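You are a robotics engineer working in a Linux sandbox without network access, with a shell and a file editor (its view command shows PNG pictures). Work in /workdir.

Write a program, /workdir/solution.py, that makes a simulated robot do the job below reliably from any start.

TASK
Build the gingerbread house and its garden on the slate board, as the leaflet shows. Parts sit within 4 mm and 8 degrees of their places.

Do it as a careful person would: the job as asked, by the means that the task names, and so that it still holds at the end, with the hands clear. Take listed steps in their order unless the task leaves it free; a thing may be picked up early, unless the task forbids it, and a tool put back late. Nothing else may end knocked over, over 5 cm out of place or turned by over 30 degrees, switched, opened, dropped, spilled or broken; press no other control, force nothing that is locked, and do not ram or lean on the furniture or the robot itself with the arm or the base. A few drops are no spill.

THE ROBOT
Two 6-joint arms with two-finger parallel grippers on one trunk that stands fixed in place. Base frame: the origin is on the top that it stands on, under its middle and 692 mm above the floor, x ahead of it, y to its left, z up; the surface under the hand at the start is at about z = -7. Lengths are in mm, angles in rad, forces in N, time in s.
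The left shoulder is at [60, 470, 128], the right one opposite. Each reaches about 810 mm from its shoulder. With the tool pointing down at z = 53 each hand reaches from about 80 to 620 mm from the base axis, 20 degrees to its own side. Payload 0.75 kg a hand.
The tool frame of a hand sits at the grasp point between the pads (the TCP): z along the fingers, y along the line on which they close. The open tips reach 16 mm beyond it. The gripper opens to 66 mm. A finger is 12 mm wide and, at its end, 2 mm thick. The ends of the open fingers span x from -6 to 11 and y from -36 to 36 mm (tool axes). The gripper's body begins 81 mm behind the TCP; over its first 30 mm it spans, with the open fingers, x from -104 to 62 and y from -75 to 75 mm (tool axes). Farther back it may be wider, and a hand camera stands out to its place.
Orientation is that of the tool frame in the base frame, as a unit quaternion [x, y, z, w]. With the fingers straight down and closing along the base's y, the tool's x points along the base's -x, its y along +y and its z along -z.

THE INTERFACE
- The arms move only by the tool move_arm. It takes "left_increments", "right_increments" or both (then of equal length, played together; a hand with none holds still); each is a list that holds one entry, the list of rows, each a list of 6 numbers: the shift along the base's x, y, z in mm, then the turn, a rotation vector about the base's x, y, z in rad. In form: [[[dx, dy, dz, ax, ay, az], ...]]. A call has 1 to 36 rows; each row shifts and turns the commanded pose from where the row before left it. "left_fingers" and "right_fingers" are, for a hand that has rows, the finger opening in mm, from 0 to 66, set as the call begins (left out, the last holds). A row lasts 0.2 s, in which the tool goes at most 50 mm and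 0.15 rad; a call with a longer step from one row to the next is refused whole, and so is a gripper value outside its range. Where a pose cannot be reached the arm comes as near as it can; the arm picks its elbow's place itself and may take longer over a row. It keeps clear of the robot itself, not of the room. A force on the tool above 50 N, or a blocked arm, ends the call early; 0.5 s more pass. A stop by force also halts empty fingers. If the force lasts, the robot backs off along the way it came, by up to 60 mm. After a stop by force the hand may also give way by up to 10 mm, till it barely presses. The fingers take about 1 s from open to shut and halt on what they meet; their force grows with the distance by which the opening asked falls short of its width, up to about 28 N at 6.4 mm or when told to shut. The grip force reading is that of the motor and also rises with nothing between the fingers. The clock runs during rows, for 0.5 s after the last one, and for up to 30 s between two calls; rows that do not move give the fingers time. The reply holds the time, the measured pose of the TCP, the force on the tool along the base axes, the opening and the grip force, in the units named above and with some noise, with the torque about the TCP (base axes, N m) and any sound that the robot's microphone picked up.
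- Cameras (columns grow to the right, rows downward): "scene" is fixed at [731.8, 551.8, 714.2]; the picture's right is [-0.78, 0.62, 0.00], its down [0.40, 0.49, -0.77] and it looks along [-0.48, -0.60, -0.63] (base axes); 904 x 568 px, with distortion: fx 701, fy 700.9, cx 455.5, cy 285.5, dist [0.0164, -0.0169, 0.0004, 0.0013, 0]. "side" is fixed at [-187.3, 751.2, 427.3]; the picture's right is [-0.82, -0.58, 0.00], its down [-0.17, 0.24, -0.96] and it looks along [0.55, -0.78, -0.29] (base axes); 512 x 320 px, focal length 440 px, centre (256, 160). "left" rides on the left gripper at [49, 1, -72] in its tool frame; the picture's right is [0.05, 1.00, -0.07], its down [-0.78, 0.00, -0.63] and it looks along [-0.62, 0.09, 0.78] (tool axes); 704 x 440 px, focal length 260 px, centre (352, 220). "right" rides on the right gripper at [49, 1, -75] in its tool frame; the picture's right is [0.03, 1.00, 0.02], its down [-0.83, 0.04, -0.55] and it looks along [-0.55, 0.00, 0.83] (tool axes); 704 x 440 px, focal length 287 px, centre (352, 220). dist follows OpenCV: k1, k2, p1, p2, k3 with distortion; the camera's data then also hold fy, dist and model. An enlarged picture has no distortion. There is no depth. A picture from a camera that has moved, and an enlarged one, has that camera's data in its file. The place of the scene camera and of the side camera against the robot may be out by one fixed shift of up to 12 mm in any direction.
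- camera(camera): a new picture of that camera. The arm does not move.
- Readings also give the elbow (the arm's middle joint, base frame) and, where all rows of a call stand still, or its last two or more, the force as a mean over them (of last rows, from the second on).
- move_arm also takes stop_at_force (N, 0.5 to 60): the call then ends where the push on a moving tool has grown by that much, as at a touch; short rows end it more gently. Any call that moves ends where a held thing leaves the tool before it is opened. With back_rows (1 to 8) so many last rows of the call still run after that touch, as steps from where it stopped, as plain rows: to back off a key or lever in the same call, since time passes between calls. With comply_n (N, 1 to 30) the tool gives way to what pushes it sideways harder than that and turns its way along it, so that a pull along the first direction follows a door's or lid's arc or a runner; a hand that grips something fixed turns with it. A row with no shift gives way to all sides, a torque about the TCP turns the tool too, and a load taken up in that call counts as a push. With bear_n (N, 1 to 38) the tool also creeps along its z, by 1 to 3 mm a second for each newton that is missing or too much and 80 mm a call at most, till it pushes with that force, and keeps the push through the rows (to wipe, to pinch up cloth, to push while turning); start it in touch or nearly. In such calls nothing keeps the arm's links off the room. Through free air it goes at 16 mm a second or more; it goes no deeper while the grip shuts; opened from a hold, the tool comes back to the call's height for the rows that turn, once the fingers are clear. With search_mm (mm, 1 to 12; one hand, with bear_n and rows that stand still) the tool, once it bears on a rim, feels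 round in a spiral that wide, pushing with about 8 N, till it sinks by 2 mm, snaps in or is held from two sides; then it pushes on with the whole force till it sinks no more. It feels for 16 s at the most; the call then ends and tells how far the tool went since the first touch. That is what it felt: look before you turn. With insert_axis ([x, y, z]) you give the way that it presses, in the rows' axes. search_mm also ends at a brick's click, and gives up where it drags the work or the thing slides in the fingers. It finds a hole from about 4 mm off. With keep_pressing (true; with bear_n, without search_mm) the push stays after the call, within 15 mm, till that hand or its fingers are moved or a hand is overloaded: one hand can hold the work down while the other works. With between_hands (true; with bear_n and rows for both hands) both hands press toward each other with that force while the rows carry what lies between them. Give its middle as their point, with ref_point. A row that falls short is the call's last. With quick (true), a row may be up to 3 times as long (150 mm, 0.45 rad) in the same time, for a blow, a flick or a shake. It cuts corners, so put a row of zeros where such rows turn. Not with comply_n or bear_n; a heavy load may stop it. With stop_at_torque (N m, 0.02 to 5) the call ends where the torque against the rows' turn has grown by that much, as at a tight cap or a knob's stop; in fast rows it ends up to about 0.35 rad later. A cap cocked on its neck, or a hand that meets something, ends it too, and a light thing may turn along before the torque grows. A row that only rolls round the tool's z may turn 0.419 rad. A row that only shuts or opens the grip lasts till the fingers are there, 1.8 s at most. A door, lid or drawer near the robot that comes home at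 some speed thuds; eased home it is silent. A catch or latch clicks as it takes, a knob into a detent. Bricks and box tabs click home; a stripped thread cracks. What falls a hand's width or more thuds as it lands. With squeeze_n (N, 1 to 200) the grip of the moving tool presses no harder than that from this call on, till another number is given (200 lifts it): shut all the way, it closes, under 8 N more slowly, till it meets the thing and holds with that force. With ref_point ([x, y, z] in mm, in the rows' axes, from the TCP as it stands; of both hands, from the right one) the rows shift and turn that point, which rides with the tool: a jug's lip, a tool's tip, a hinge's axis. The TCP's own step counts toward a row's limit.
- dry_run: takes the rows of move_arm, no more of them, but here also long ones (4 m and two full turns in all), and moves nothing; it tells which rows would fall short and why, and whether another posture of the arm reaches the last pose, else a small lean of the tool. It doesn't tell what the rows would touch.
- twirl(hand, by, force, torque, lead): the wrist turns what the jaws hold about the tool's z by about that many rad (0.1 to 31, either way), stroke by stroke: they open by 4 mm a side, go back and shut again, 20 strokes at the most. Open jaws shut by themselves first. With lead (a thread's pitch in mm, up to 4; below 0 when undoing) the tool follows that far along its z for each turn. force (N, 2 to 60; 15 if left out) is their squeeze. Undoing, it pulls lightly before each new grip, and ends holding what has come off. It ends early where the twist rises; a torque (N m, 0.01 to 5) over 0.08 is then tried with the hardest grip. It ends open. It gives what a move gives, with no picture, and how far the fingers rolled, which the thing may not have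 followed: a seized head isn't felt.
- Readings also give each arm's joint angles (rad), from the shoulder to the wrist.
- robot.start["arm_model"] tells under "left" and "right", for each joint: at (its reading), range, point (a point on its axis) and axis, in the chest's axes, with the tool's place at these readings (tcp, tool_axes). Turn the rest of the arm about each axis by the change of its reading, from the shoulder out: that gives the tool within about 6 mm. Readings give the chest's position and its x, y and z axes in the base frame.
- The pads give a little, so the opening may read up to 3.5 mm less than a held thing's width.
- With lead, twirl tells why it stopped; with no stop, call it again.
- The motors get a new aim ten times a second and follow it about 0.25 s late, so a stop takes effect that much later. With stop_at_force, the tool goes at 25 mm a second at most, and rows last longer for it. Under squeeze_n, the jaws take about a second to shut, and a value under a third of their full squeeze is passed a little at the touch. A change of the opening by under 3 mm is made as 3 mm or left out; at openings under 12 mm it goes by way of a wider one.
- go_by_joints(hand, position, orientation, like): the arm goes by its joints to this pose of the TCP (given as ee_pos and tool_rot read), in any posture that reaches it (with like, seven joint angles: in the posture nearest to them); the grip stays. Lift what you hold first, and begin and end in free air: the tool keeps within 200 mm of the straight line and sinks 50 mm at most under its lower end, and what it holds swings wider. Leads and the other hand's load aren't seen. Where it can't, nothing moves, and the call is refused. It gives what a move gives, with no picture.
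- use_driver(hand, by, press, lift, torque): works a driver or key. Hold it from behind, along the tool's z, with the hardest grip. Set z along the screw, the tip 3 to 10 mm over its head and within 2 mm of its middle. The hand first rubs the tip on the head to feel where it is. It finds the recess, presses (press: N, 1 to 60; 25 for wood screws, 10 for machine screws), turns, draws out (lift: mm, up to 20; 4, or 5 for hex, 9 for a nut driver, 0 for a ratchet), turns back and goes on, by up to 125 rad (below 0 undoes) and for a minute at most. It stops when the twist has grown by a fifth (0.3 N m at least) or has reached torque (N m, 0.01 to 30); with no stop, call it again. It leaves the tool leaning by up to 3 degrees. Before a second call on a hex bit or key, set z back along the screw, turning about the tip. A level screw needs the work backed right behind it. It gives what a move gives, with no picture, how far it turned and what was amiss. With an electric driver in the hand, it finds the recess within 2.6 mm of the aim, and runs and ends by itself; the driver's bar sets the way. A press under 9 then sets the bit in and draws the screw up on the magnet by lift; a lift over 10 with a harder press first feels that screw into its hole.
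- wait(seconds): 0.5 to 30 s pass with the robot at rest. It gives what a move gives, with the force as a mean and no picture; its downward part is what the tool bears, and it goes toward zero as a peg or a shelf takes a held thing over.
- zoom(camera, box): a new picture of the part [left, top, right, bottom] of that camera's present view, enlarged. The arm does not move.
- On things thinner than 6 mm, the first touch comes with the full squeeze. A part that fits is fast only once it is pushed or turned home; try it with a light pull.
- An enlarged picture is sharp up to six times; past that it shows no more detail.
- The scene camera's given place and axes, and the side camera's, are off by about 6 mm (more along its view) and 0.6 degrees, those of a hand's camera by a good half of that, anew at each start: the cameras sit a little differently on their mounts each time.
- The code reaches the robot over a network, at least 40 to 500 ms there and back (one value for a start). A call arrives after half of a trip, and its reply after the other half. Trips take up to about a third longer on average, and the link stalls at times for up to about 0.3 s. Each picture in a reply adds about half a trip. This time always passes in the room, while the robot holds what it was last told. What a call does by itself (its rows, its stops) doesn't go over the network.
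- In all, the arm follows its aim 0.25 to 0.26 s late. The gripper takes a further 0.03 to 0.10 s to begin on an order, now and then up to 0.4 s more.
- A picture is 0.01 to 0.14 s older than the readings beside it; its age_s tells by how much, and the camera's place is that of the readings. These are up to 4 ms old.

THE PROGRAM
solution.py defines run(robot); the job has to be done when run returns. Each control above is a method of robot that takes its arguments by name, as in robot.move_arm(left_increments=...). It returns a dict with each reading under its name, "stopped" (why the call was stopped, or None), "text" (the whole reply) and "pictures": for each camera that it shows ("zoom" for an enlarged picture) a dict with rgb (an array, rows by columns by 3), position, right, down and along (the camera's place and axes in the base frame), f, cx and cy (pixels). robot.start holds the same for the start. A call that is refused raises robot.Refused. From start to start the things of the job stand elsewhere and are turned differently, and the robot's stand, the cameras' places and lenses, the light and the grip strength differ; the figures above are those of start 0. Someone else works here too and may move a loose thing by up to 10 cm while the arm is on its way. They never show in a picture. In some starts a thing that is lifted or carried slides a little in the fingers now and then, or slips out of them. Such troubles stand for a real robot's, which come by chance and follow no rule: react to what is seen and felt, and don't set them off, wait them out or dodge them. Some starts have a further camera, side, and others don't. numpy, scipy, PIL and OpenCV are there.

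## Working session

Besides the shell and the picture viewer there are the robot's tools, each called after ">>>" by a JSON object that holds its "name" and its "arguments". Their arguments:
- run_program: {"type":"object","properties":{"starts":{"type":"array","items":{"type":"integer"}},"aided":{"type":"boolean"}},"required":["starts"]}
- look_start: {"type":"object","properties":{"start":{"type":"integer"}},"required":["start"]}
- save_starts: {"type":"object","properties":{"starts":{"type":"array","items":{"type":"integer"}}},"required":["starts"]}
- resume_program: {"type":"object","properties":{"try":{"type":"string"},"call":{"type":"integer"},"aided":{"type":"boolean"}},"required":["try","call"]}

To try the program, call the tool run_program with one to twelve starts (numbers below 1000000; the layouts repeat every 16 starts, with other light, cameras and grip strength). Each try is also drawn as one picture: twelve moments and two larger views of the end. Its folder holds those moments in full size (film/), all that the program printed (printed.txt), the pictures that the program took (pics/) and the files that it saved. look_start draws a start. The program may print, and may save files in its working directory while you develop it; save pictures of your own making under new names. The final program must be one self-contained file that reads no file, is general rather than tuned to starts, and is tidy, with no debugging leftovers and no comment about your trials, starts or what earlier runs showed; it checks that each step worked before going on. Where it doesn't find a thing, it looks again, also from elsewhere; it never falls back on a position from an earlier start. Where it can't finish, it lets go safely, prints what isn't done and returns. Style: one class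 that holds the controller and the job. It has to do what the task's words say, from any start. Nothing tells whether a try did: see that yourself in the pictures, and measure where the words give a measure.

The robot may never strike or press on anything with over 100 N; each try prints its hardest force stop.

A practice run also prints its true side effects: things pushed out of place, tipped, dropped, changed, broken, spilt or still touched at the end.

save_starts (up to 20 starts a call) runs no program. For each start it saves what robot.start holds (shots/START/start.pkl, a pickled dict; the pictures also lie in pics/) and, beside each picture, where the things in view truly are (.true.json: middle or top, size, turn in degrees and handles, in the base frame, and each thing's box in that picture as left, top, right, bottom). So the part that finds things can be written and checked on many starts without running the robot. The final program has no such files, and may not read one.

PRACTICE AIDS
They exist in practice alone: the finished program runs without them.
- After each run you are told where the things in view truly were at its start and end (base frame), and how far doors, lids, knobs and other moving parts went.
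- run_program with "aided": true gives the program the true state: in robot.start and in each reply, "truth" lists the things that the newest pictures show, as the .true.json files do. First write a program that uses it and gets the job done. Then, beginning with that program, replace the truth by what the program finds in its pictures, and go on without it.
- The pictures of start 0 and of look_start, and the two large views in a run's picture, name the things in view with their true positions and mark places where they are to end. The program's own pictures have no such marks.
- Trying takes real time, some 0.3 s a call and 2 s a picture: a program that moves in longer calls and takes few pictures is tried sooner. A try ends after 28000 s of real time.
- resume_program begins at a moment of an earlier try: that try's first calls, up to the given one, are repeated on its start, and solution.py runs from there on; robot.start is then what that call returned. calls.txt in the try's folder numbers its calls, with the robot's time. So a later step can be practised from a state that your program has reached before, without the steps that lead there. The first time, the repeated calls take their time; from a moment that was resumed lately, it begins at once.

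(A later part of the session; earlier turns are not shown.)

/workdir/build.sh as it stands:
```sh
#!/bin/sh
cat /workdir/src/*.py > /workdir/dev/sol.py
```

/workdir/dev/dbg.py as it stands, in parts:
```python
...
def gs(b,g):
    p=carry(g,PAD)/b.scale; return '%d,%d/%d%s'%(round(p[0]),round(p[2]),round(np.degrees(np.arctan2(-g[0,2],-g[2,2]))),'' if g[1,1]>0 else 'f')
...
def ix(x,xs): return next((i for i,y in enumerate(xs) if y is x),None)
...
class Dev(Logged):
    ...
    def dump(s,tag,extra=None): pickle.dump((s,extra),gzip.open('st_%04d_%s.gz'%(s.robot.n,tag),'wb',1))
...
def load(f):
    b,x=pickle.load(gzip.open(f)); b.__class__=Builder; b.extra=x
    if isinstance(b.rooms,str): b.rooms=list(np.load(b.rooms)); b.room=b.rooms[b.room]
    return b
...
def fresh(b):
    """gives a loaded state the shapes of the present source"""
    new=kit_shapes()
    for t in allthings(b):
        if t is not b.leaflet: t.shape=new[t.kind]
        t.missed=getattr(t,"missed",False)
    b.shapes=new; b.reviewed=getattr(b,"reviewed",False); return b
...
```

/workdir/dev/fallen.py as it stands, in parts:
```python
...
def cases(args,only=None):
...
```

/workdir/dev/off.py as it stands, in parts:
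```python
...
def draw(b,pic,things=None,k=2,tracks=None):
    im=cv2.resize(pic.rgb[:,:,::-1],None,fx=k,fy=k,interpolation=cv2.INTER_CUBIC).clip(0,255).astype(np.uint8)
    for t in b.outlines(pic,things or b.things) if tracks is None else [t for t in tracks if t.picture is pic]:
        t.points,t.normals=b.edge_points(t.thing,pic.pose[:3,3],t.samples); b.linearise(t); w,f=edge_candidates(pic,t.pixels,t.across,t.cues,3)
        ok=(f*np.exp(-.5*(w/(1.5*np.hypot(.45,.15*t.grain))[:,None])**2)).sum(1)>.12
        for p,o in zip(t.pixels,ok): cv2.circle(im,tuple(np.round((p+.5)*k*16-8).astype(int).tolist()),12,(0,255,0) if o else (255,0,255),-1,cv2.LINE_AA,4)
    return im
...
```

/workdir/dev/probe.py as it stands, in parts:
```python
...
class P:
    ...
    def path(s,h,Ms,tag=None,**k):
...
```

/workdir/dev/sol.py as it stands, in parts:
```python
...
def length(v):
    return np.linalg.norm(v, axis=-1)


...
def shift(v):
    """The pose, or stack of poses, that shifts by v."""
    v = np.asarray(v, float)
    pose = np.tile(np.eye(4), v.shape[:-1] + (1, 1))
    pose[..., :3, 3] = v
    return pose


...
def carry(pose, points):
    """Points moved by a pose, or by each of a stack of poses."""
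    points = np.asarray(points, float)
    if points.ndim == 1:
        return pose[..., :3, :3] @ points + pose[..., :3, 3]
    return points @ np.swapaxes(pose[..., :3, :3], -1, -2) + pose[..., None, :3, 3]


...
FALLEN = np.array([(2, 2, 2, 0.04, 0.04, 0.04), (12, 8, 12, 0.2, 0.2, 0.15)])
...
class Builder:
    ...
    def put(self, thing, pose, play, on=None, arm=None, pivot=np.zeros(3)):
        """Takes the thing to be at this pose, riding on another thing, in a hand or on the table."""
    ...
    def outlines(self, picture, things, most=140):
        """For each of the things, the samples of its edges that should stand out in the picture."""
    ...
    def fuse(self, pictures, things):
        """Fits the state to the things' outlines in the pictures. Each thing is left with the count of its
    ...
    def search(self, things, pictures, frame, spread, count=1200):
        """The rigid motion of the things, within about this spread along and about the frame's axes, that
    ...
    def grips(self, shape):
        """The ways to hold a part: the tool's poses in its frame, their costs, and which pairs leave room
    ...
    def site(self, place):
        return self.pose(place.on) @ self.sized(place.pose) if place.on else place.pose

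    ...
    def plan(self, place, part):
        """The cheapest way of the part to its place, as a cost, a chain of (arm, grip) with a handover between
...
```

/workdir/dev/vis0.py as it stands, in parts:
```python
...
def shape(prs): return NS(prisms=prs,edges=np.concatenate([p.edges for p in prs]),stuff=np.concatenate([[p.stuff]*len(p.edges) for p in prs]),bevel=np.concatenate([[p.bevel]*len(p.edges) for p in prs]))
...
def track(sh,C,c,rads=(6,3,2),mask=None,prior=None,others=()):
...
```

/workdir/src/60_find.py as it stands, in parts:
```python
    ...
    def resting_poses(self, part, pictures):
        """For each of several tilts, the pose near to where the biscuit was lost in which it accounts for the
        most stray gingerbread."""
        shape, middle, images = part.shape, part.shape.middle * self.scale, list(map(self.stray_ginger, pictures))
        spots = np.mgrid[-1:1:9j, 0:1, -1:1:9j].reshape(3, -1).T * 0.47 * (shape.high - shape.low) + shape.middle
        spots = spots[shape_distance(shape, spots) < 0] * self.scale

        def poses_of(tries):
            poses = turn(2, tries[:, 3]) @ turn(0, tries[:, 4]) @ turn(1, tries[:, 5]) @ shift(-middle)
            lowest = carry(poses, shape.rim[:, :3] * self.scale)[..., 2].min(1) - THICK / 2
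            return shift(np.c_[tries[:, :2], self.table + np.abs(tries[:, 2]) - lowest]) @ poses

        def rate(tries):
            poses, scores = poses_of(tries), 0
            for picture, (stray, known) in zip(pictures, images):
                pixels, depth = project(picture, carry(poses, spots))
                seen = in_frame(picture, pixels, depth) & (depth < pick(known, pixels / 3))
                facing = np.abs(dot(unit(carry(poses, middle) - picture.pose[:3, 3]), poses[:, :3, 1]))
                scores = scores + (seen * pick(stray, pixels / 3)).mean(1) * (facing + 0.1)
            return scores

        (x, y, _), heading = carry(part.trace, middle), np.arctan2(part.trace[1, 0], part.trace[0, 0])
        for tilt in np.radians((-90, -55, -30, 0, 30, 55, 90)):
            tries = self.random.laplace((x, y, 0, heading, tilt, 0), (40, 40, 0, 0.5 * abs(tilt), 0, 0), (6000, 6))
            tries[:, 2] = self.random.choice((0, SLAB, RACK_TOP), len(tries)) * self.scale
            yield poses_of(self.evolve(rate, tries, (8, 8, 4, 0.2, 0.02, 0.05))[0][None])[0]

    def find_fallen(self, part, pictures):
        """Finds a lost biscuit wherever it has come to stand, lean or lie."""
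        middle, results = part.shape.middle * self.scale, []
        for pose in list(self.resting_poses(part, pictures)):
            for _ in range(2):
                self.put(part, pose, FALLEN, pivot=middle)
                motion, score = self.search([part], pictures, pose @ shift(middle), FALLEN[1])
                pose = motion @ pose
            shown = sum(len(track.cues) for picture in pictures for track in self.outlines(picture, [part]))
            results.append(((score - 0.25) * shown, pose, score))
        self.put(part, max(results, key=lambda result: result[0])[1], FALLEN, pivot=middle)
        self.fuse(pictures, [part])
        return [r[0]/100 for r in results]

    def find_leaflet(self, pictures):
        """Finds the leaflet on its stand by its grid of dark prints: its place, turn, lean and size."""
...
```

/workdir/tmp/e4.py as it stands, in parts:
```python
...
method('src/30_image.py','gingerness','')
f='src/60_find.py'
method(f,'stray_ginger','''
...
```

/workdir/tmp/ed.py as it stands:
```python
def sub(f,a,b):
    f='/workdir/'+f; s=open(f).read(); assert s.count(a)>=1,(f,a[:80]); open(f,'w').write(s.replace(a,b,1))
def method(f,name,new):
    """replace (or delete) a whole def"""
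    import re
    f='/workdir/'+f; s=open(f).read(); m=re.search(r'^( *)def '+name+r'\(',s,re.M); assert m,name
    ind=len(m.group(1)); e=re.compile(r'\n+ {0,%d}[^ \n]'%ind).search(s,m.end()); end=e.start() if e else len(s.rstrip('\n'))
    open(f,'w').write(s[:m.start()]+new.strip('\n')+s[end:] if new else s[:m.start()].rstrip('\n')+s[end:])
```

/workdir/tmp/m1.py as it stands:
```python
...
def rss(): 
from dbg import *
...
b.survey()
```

```bash
cd /workdir && cat dev/fake.py dev/fallen.py tmp/c2.py tmp/two.sh tmp/f1.py tmp/m1.py; df -h /workdir | tail -1; free -m
```

```text
"""kinematic stand-in for the robot, drawn from a saved state: tests control flow offline.  usage: fake.py run [n_state] [hook]"""
import sys; sys.path[:0]=['/workdir/dev','/workdir/tmp']
from dbg import *
import dbg
COL={TABLE:(200,195,185),GINGER:(160,88,25),WOOD:(195,145,85),CLIP:(225,222,215),SLATE:(40,40,42),SUGAR:(235,228,220)}
def faces(shape):
    if not hasattr(shape,'faces'):
        shape.faces=[]
        for s in shape.solids:
            F=inverse(s.back)
            if s.field is None: P=np.array([(s.low[0],s.low[2]),(s.high[0],s.low[2]),(s.high[0],s.high[2]),(s.low[0],s.high[2])])
            else:
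                E=s.edges@s.back[:3,:3].T; E[:,0]+=s.back[:3,3]; E=E[E[:,3,1]<-.9]; L=E[np.r_[True,length(np.diff(E[:,1],axis=0))>1e-6]]
                P=np.array([np.linalg.solve([a[2,::2],c[2,::2]],[a[2]@a[0],c[2]@c[0]]) for a,c in zip(np.roll(L,1,0),L) if abs(np.cross(a[2],c[2])[1])>1e-6])
            A,B=(np.insert(P,1,y,axis=1) for y in (s.low[1],s.high[1]))
            fs=[(A,-Y),(B,Y)]+[(np.array([A[i-1],A[i],B[i],B[i-1]]),np.cross(Y,unit(A[i]-A[i-1]))) for i in range(len(A))]
            shape.faces+=[(carry(F,v),F[:3,:3]@n,s.stuff) for v,n in fs]
    return shape.faces
class Fake:
    class Refused(Exception): pass
    def __init__(s,W,hook=None):
        s.W=W; s.t=0; s.n=0; s.hook=hook; s.rng=np.random.default_rng(1); s.stop=None; os.makedirs('pics',exist_ok=True); s.calls=open('calls.txt','w')
        for t in W.things:
            if t.kind in('board','wide rack','narrow rack'): W.state[t.index[2:5]]=0
        for a in W.arms:
            a.cmd=shift((340,190*a.side,260))@turn(1,np.pi); a.q=solve_joints(inverse(a.shoulder)@a.cmd); a.gap=66.; s.follow(a); W.state[a.index[24:]]=0
        s.start=s.reply(); s.start['pictures']={}
        for k,c in W.cameras.items():
            p=W.as_read(c.arm,c.arm.q)@c.mount if c.arm else W.lens_pose(c)@twist((4,-5,6,.008,-.009,.005))
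            s.start['pictures'][k]=dict(rgb=np.zeros((c.size[1],c.size[0],3)),f=c.f,cx=c.centre[0],cy=c.centre[1],position=p[:3,3],right=p[:3,0],down=p[:3,1],along=p[:3,2])
    def follow(s,a):
        c=solve_joints(inverse(a.shoulder)@a.cmd); c=c+SAG*joint_loads(c); k=joint_slack(c); a.q=np.clip(a.q,c-k,c+k); a.eff=c-a.q
    def reply(s):
        r=dict(t=s.t,stopped=s.stop,text=s.stop or ''); s.stop=None
        for a in s.W.arms:
            F=link_frames(a.q); ax=F[range(6),:3,JOINT_AXES]; w=np.linalg.solve(np.c_[np.cross(ax,F[3,:3,3]-F[:,:3,3])/1000,ax],TARE*joint_loads(a.q)-a.eff*STIFFNESS)
            r.update({a.name+'_joint angles':np.insert(a.q*np.array([-a.side,1,1,-a.side,1,-a.side]),2,0),a.name+'_finger_gap':a.gap,a.name+'_ft_force':w[:3],a.name+'_wrist_torque':w[3:]})
        return r
    def drop(s,p):
        W=s.W; sites=[(pl.on,W.site(pl)) for pl in W.places if pl.kind==p.kind]+[(r,W.pose(r)@W.sized(shift((0,y,RACK_FLOOR)))) for r in W.racks for y in r.shape.slots]
        for on,site in sites:
            d=(inverse(site)@W.pose(p))[:3,3]
            if length(d[:2]*(1 if on is W.board else .1,1))<4 and d[2]<24: return W.put(p,site@shift(d[0]*X*(on is not W.board)),IN_PLACE,on=on)
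        m=W.middle(p); x=W.pose(p)[:3,0]; print('fake: dropped',p.kind,m); z=W.table+SLAB*W.scale*(np.abs(carry(inverse(W.model(W.board)),m))[:2]<(150,125)).all()
        W.put(p,shift((m[0],m[1],z+p.shape.high[1]*W.scale))@turn(2,np.arctan2(x[1],x[0]))@turn(0,0 if p is W.candy else np.pi/2)@shift(-p.shape.middle*W.scale),LYING)
    def tick(s,name):
        s.n+=1; print(s.n,s.t,'s',name,file=s.calls,flush=True)
        if s.hook: s.hook(s)
    def move_arm(s,**k):
        W=s.W; s.tick('move_arm')
        for a in W.arms:
            rows=k.get(a.name+'_increments'); g=k.get(a.name+'_fingers')
            if rows is None: continue
            rows=np.array(rows[0]); assert np.isfinite(rows).all() and len(rows)<=36 and length(rows[:,:3]).max()<=50 and length(rows[:,3:]).max()<=.15
            if g is not None:
                a.gap=float(g)
                if g and a.held: s.drop(a.held)
                for p in W.parts if g==0 else ():
                    at=carry(inverse(W.model(p))@W.tool(a),PAD)
                    if abs(at[1])<8 and shape_distance(p.shape,at[None]*(1,0,1))<3: W.put(p,W.pose(p)@shift(Y*at[1]),IN_HAND,arm=a); a.gap=2*p.shape.high[1]*W.scale-.5
            for r in rows: a.cmd=shift(a.cmd[:3,3])@twist(r)@shift(-a.cmd[:3,3])@a.cmd; s.follow(a)
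            s.t+=.7+.2*len(rows)
            if s.stop: a.cmd=W.as_read(a,a.q); s.follow(a)
        return s.reply()
    def zoom(s,camera,box):
        W=s.W; s.tick('zoom'); c=W.cameras[camera]; k=c.size[0]/(box[2]-box[0]); f=c.f*k; ctr=(c.centre-box[:2])*k; pose=W.lens_pose(c); back=inverse(pose); w,h=c.size
        im=np.full((h,w,3),(190,180,172),np.float32); zb=np.full((h,w),1e9); xs,ys=(np.arange(w)+.5-ctr[0])/f,(np.arange(h)+.5-ctr[1])/f
        for t in W.things:
            M=back@W.model(t)
            for v,n,stuff in faces(t.shape):
                v=carry(M,v); n=unit(M[:3,:3]@n)
                if n@v[0]>=0 or v[:,2].max()<10: continue
                if v[:,2].min()<10: v=np.array([x for p,q in zip(v,np.roll(v,-1,0)) for x in [p]*int(p[2]>=10)+([p+(q-p)*(10-p[2])/(q[2]-p[2])] if (p[2]<10)!=(q[2]<10) else [])])
                px=v[:,:2]/v[:,2:]*f+ctr-.5; x0,y0=np.clip(px.min(0)-1,0,c.size).astype(int); x1,y1=np.clip(px.max(0)+2,0,c.size).astype(int)
                if x1<=x0 or y1<=y0: continue
                m=np.zeros(((y1-y0)*3,(x1-x0)*3),np.uint8); cv2.fillPoly(m,[np.round(((px-(x0,y0))*3+1)*16).astype(np.int32)],255,8,4); m=cv2.resize(m,(x1-x0,y1-y0),interpolation=cv2.INTER_AREA)
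                J,I=np.nonzero(m>150); J+=y0; I+=x0; R=np.c_[xs[I],ys[J],np.ones(len(I))]; z=n@v[0]/(R@n-1e-9); ok=z<zb[J,I]; J,I=J[ok],I[ok]; zb[J,I]=z[ok]
                col=np.tile(COL[WOOD if t is W.rest else stuff],(len(I),1))*(.72+.28*(pose[:3,:3]@n)@(.2,.1,1))
                if t is W.candy: col[(carry(inverse(M),R[ok]*z[ok,None])@(1,.8,0))%16<7]=(200,40,40)
                if t is W.leaflet:
                    L=carry(turn(0,t.fit[4])@inverse(back@W.pose(t)),R[ok]*z[ok,None])/t.fit[5]
                    for p in PRINTS: col[(np.abs(L-p)<(33,9,20)).all(1)]=(60,50,40)
                im[J,I]=col
        for a in W.arms:
            for x,y,z,r in np.c_[carry(back@W.tool(a),finger_balls(a.gap)[:,:3]),finger_balls(a.gap)[:,3]]:
                if z>3*r:
                    m=np.zeros((h,w),np.uint8); cv2.circle(m,(int(x/z*f+ctr[0]),int(y/z*f+ctr[1])),int(r/z*f),1,-1); J,I=np.nonzero(m); ok=zb[J,I]>z; im[J[ok],I[ok]]=30
        im=(cv2.GaussianBlur(im,(0,0),.7)+s.rng.normal(size=(h,w,1))).clip(0,255).astype(np.uint8); d=dict(f=f,cx=ctr[0],cy=ctr[1],position=[0]*3,right=[0]*3,down=[0]*3,along=[0]*3)
        import json; cv2.imwrite('pics/%03d_zoom.png'%s.n,im[:,:,::-1]); json.dump(d,open('pics/%03d_zoom.json'%s.n,'w'))
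        return dict(pictures=dict(zoom=dict(d,rgb=im)))
def play(world,name='fake',hook=None,most=4):
    d='/workdir/runs/f_'+name; os.system(f'rm -rf {d}; mkdir {d}'); os.chdir(d); F=Fake(world,hook); dbg.run(F,most=most); W=F.W
    print(name,'calls',F.n,'off:',[pl.kind for pl in W.places if min(W.misfit(p,W.site(pl)) for p in W.parts if p.kind==pl.kind)>1])
if __name__=='__main__': play(state(sys.argv[1],45),sys.argv[1][-3:])
import sys; sys.path[:0]=['/workdir/dev']
from dbg import *
def cases(args,only=None):
    k=-1
    for r in runs(args):
        ev=[e for e in events(r) if e['name']=='look']; Zf=zoomfiles(r)
        for f in sorted(glob.glob(f'/workdir/runs/{r}/st_*fallen.gz')):
            k+=1
            if only and k not in only: continue
            b=fresh(load(f)); i,S=b.extra; part=b.parts[i]; ns={n for _,n,_ in S}; P=[]; now=[(a.q,a.gap) for a in b.arms]
            for name,n,st in S:
                for a,(a.q,a.gap) in zip(b.arms,st): pass
                P.append(b.develop(b.cameras[name],u.load(Zf[n])))
            for a,(a.q,a.gap) in zip(b.arms,now): pass
            T=[t for e in ev if set(e['shots'].values())&ns for t in e['truth']]
            yield k,r,b,part,P,T
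import sys; sys.path[:0]=['/workdir/dev']
from fallen import *
np.set_printoptions(precision=0,suppress=True,linewidth=200)
for k,r,b,part,P,T in cases([sys.argv[1]],eval(sys.argv[2]) if len(sys.argv)>2 else None):
    if not hasattr(part,'trace'): part.trace=carry(b.site(part.slot),part.shape.middle)
    part.trace=shift(part.trace-carry(b.site(part.slot),part.shape.middle*b.scale))@b.site(part.slot)
    off=[min((np.array(t['centre'])-b.middle(p) for t in T if p.kind.split()[-1] in t['name']),key=length,default=np.ones(3)*99) for p in b.things if p.kind!='leaflet']; off=np.median([o for o in off if length(o)<16],0)
    t0=time.time(); res=b.find_fallen(part,P); M=b.pose(part)
    T=[t for t in T if part.kind in t['name'] and all(length(np.array(t['centre'])-off-b.middle(p))>9 for p in b.things if p.kind==part.kind and p is not part)]
    t=min(T,key=lambda t:length(np.array(t['centre'])-b.site(part.slot)[:3,3]),default=dict(centre=[np.nan]*3,tilt=-1,yaw=0))
    print(k,r[-3:],'%-15s'%part.kind,np.round(np.array(res)*100),'%d/%.2f'%(part.shown,part.matched),b.middle(part)+off-t['centre'],'tilt %.0f/%d'%(np.degrees(np.arccos(M[2,2])),t['tilt']),'yaw %.0f'%((t['yaw']-np.degrees(np.arctan2(M[1,0],M[0,0]))+90)%180-90),'%.0fs'%(time.time()-t0),flush=True)
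    cv2.imwrite('/workdir/tmp/fa%02d.jpg'%k,np.concatenate([cv2.resize(draw(b,p,[part],k=1),(440,275),interpolation=cv2.INTER_AREA) for p in P[:4]],1))
export OMP_NUM_THREADS=1; python3 $1 $2 "range(0,60,2)" > /workdir/tmp/o1 2>&1 &
python3 $1 $2 "range(1,60,2)" > /workdir/tmp/o2 2>&1; wait; cat /workdir/tmp/o1 /workdir/tmp/o2 | sort -n -s
import sys; sys.path[:0]=['/workdir/dev']
from fake import *
mode=sys.argv[1]
def hook(F):
    W=F.W
    for a in W.arms:
        p=a.held
        if not p: F.k=getattr(F,'k',0); continue
        F.k=getattr(F,'k',0)+1
        if mode=='slot' and F.k==2 and not getattr(F,'did',0): F.did=1; F.drop(p); a.gap=0.; F.stop='the held thing left the tool'
        if mode=='lie' and F.k==5 and not getattr(F,'did',0): F.did=1; F.drop(p); a.gap=0.; F.stop='the held thing left the tool'
    if mode=='slot' and F.n>130: raise KeyError('enough')
if mode=='giveup':
    def sd_(s,*a): raise RuntimeError('test')
    Builder.set_down=sd_
play(state('021_start133',45),mode,hook,most=40)
import sys,resource; sys.path[:0]=['/workdir/dev']
def rss(): 
from dbg import *
print('import',rss())
b,P=resurvey('030_start163'); print('pics',rss())
for k in ('find_board','find_rack','read_rack','find_camera','find_candy','find_leaflet','find_rest','map_room'):
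    def f(*a,k=k):
        r=getattr(Builder,k)(b,*a); print(k,rss(),'%.1f'%time.process_time()); return r
    setattr(b,k,f)
b.survey()
/dev/vda        252G   19G   63G  23% /
               total        used        free      shared  buff/cache   available
Mem:            3983         387        3103          13         756        3595
Swap:              0           0           0
```

```bash
cd /workdir && cat > tmp/c3.py <<'E'
import sys; sys.path[:0]=['/workdir/dev']
from fallen import *
np.set_printoptions(precision=0,suppress=True,linewidth=200)
for k,r,b,part,P,T in cases([sys.argv[1]],eval(sys.argv[2]) if len(sys.argv)>2 else None):
    part.trace=shift(part.trace-carry(b.site(part.slot),part.shape.middle*b.scale))@b.site(part.slot)
    off=[min((np.array(t['centre'])-b.middle(p) for t in T if p.kind.split()[-1] in t['name']),key=length,default=np.ones(3)*99) for p in b.things if p.kind!='leaflet']; off=np.median([o for o in off if length(o)<16],0)
    t0=time.time(); res=b.find_fallen(part,P); M=b.pose(part)
    T=[t for t in T if part.kind in t['name'] and all(length(np.array(t['centre'])-off-b.middle(p))>9 for p in b.things if p.kind==part.kind and p is not part)]
    t=min(T,key=lambda t:length(np.array(t['centre'])-b.site(part.slot)[:3,3]),default=dict(centre=[np.nan]*3,tilt=-1,yaw=0))
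    print(k,r[-3:],'%-15s'%part.kind,res,'%d/%.2f'%(part.shown,part.matched),b.middle(part)+off-t['centre'],'tilt %.0f/%d'%(np.degrees(np.arccos(M[2,2])),t['tilt']),'z %.0f'%(b.middle(part)[2]-b.table),'%.0fs'%(time.time()-t0),flush=True)
    b.extra=ix(part,b.parts); pickle.dump(b,gzip.open('/workdir/tmp/fallen%02d.gz'%k,'wb',1))
    cv2.imwrite('/workdir/tmp/fa%02d.jpg'%k,np.concatenate([cv2.resize(draw(b,p,[part],k=1),(440,275),interpolation=cv2.INTER_AREA) for p in P[:4]],1))
E
cat > tmp/e1.py <<'E'
from ed import *
method('src/60_find.py','find_fallen','''
    def find_fallen(self, part, pictures):
        """Finds a lost biscuit wherever it has come to stand, lean or lie."""
        middle, results = part.shape.middle * self.scale, []
        for pose in list(self.resting_poses(part, pictures)):
            for _ in range(2):
                self.put(part, pose, FALLEN, pivot=middle)
                motion, score = self.search([part], pictures, pose @ shift(middle), FALLEN[1])
                pose = motion @ pose
            shown = sum(len(track.cues) for picture in pictures for track in self.outlines(picture, [part]))
            results.append(((score - 0.25) * shown, pose))
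        self.put(part, max(results, key=lambda result: result[0])[1], FALLEN, pivot=middle)
        self.fuse(pictures, [part])
        return part.shown > 60 and part.matched > 0.6
''')
sub('src/60_find.py','(-90, -55, -30, 0, 30, 55, 90)','(-105, -90, -55, -30, 0, 30, 55, 90, 105)')
E
(cd tmp; python3 e1.py); ./build.sh; sh tmp/two.sh tmp/c3.py 031
```

```text
0 104 fence           True 727/0.84 [ 3.  0. -0.] tilt 2/0 z 35 9s
1 104 lower tree half True 425/0.85 [7. 4. 0.] tilt 32/32 z 62 7s
2 104 side wall       True 746/0.83 [-3. -1.  1.] tilt 36/36 z 60 9s
3 104 roof panel      False 1085/0.58 [-1. -5.  5.] tilt 39/33 z 70 10s
4 105 fence           True 661/0.71 [ 1. -1.  0.] tilt 0/0 z 35 8s
5 105 lower tree half True 448/0.73 [2. 1. 0.] tilt 32/32 z 61 7s
6 105 roof panel      True 1486/0.85 [-2. -2.  1.] tilt 90/90 z 32 10s
7 108 fence           True 755/0.71 [-2.  3.  0.] tilt 0/0 z 32 9s
8 108 upper tree half True 1399/0.67 [-2.  2. -0.] tilt 90/90 z 29 7s
9 108 gable           True 801/0.76 [-0. -0. -0.] tilt 11/12 z 75 7s
10 109 fence           True 867/0.95 [1. 1. 0.] tilt 90/90 z 3 8s
11 109 upper tree half True 1327/0.84 [0. 0. 0.] tilt 90/90 z 32 7s
12 109 roof panel      True 1491/0.89 [-1. -0.  0.] tilt 90/90 z 32 10s
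13 110 lower tree half True 1168/0.76 [3. 2. 0.] tilt 90/90 z 32 7s
14 110 upper tree half True 549/0.85 [ 3.  2. -0.] tilt 8/7 z 57 7s
15 110 roof panel      True 1125/0.68 [-2. -1.  1.] tilt 90/90 z 32 10s
16 111 toadstool       True 390/0.80 [-1.  0.  0.] tilt 9/10 z 38 6s
17 111 lower tree half True 1377/0.90 [-1. -0. -0.] tilt 76/76 z 42 8s
18 111 side wall       True 1185/0.80 [-0. -1.  0.] tilt 90/90 z 32 9s
19 111 gable           True 1060/0.85 [ 2. -2.  1.] tilt 24/24 z 93 7s
20 112 toadstool       True 350/0.91 [-3. -1. -1.] tilt 90/90 z 2 6s
21 112 lower tree half True 594/0.65 [-2. -0.  1.] tilt 26/25 z 65 7s
22 112 side wall       True 949/0.70 [ 1. -1.  1.] tilt 44/44 z 57 9s
23 113 toadstool       True 497/0.69 [-0.  1. -0.] tilt 64/64 z 40 7s
24 113 lower tree half True 607/0.68 [-3.  0. -0.] tilt 29/28 z 69 7s
25 113 gable           True 824/0.80 [ 2. -3. -1.] tilt 7/7 z 85 7s
26 113 roof panel      True 1364/0.84 [ 4. -1. -0.] tilt 90/90 z 33 10s
27 115 lower tree half True 537/0.93 [-1.  1. -0.] tilt 8/7 z 55 7s
28 115 lower tree half True 618/0.94 [-1. -0. -0.] tilt 8/7 z 55 7s
29 115 gable           True 900/0.89 [ 1. -1.  1.] tilt 103/103 z 19 7s
30 115 roof panel      True 1230/0.98 [0. 0. 0.] tilt 90/90 z 31 9s
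```

```bash
cd /workdir && cat > tmp/c4.py <<'E'
import sys; sys.path[:0]=['/workdir/dev']
from dbg import *
np.set_printoptions(precision=0,suppress=True,linewidth=200)
for k in eval(sys.argv[2]):
    if not os.path.exists('/workdir/tmp/fallen%02d.gz'%k): continue
    b=fresh(pickle.load(gzip.open('/workdir/tmp/fallen%02d.gz'%k))); part=b.parts[b.extra]; M=b.pose(part); t0=time.time()
    for i,b.room in enumerate(b.rooms):
        p=min((b.plan(pl,part) for pl in b.places if pl.kind==part.kind),key=lambda p:p.cost)
        if np.isfinite(p.cost): break
    G=b.grips(part.shape)
    print(k,'%-15s'%part.kind,'tilt %.0f z %.0f'%(np.degrees(np.arccos(M[2,2])),b.middle(part)[2]-b.table),'%.1f'%p.cost,i,*[a.name[0]+gs(b,G.poses[g]) for a,g in p.chain if np.isfinite(p.cost)],len(G.poses),'%.1fs'%(time.time()-t0))
E
sh tmp/two.sh tmp/c4.py x
```

```text
0 fence           tilt 2 z 35 1.4 0 r11,27/0f 96 0.4s
1 lower tree half tilt 32 z 62 inf 2 120 0.9s
2 side wall       tilt 36 z 60 inf 2 116 0.7s
3 roof panel      tilt 39 z 70 inf 2 148 2.2s
4 fence           tilt 0 z 35 1.5 0 r-11,26/0f 104 0.4s
5 lower tree half tilt 32 z 61 inf 2 128 1.0s
6 roof panel      tilt 90 z 32 inf 2 148 2.3s
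7 fence           tilt 0 z 32 2.2 0 l-11,26/40f 116 0.4s
8 upper tree half tilt 90 z 29 inf 2 170 2.4s
9 gable           tilt 11 z 75 0.3 0 l0,112/0f 94 0.2s
10 fence           tilt 90 z 3 inf 2 104 0.7s
11 upper tree half tilt 90 z 32 inf 2 154 1.9s
12 roof panel      tilt 90 z 32 inf 2 148 1.8s
13 lower tree half tilt 90 z 32 inf 2 124 0.9s
14 upper tree half tilt 8 z 57 1.0 0 r0,79/-20 150 1.0s
15 roof panel      tilt 90 z 32 inf 2 148 2.1s
16 toadstool       tilt 9 z 38 0.6 0 r0,35/0 102 0.2s
17 lower tree half tilt 76 z 42 inf 2 120 0.9s
18 side wall       tilt 90 z 32 inf 2 116 0.7s
19 gable           tilt 24 z 93 inf 2 94 0.5s
20 toadstool       tilt 90 z 2 inf 2 102 0.5s
21 lower tree half tilt 26 z 65 inf 2 128 1.1s
22 side wall       tilt 44 z 57 5.1 2 l58,30/70f r0,59/-10f 116 0.9s
23 toadstool       tilt 64 z 40 inf 2 98 0.5s
24 lower tree half tilt 29 z 69 0.6 0 r10,66/-10 108 0.3s
25 gable           tilt 7 z 85 0.2 0 l0,112/10f 90 0.2s
26 roof panel      tilt 90 z 33 inf 2 144 2.3s
27 lower tree half tilt 8 z 55 1.2 0 r10,66/30 128 0.4s
28 lower tree half tilt 8 z 55 0.4 0 r-10,66/0 128 0.3s
29 gable           tilt 103 z 19 inf 2 94 0.4s
30 roof panel      tilt 90 z 31 inf 2 160 2.8s
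```

```bash
cd /workdir && grep -h "set_fingers" runs/030_start16*/log.txt | awk '{print int($NF*2+.5)/2}' | sort -n | uniq -c | awk '{printf "%s:%s ",$2,$1}'; echo; tail -qn1 runs/030*/printed.txt | head -12; grep -n "note_held\|opening(\|grasp(\|inspect(" dev/*.py | grep -v "^dev/sol" | cut -c1-160
```

```text
4.5:4 5:26 5.5:85 6:91 6.5:34 7:4 10:2 10.5:10 11:5 11.5:7 13.5:32 14:59 14.5:31 17.5:35 18:61 18.5:27 19.5:2 20:4 20.5:6 23.5:4 24:6 24.5:3 65:1 65.5:39 66:96 149:1 153:1 175:1 
real 1193 cpu 85 open 0
real 1013 cpu 80 open 0
real 952 cpu 89 open 0
real 939 cpu 86 open 0
real 911 cpu 79 open 0
real 1082 cpu 76 open 0
real 872 cpu 78 open 0
real 1074 cpu 79 open 0
real 957 cpu 76 open 0
real 858 cpu 75 open 0
real 1033 cpu 75 open 0
dev/dbg.py:41:    for k in('look','note_held','note_placed','loosen','forget','remove','put','find_board','find_rack','find_again','read_rack','find_candy','fin
dev/dbg.py:92:    def inspect(s,p,pl):
dev/dbg.py:93:        s.say('INSPECT',p.kind,pl.kind,s.knows(p) and '%.2f'%s.misfit(p,s.site(pl))); super().inspect(p,pl); s.say('INSPECTED',p.place and sd(step
dev/probe_drop.py:8:        plan=s.plan(place,part); arm,g=plan.chain[0]; s.say('PLAN',kind); s.grasp(arm,part,s.grips(part.shape).poses[g])
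dev/probe_slip.py:15:            s.say('PLAN',part.kind); s.grasp(arm,part,s.grips(part.shape).poses[g])
```

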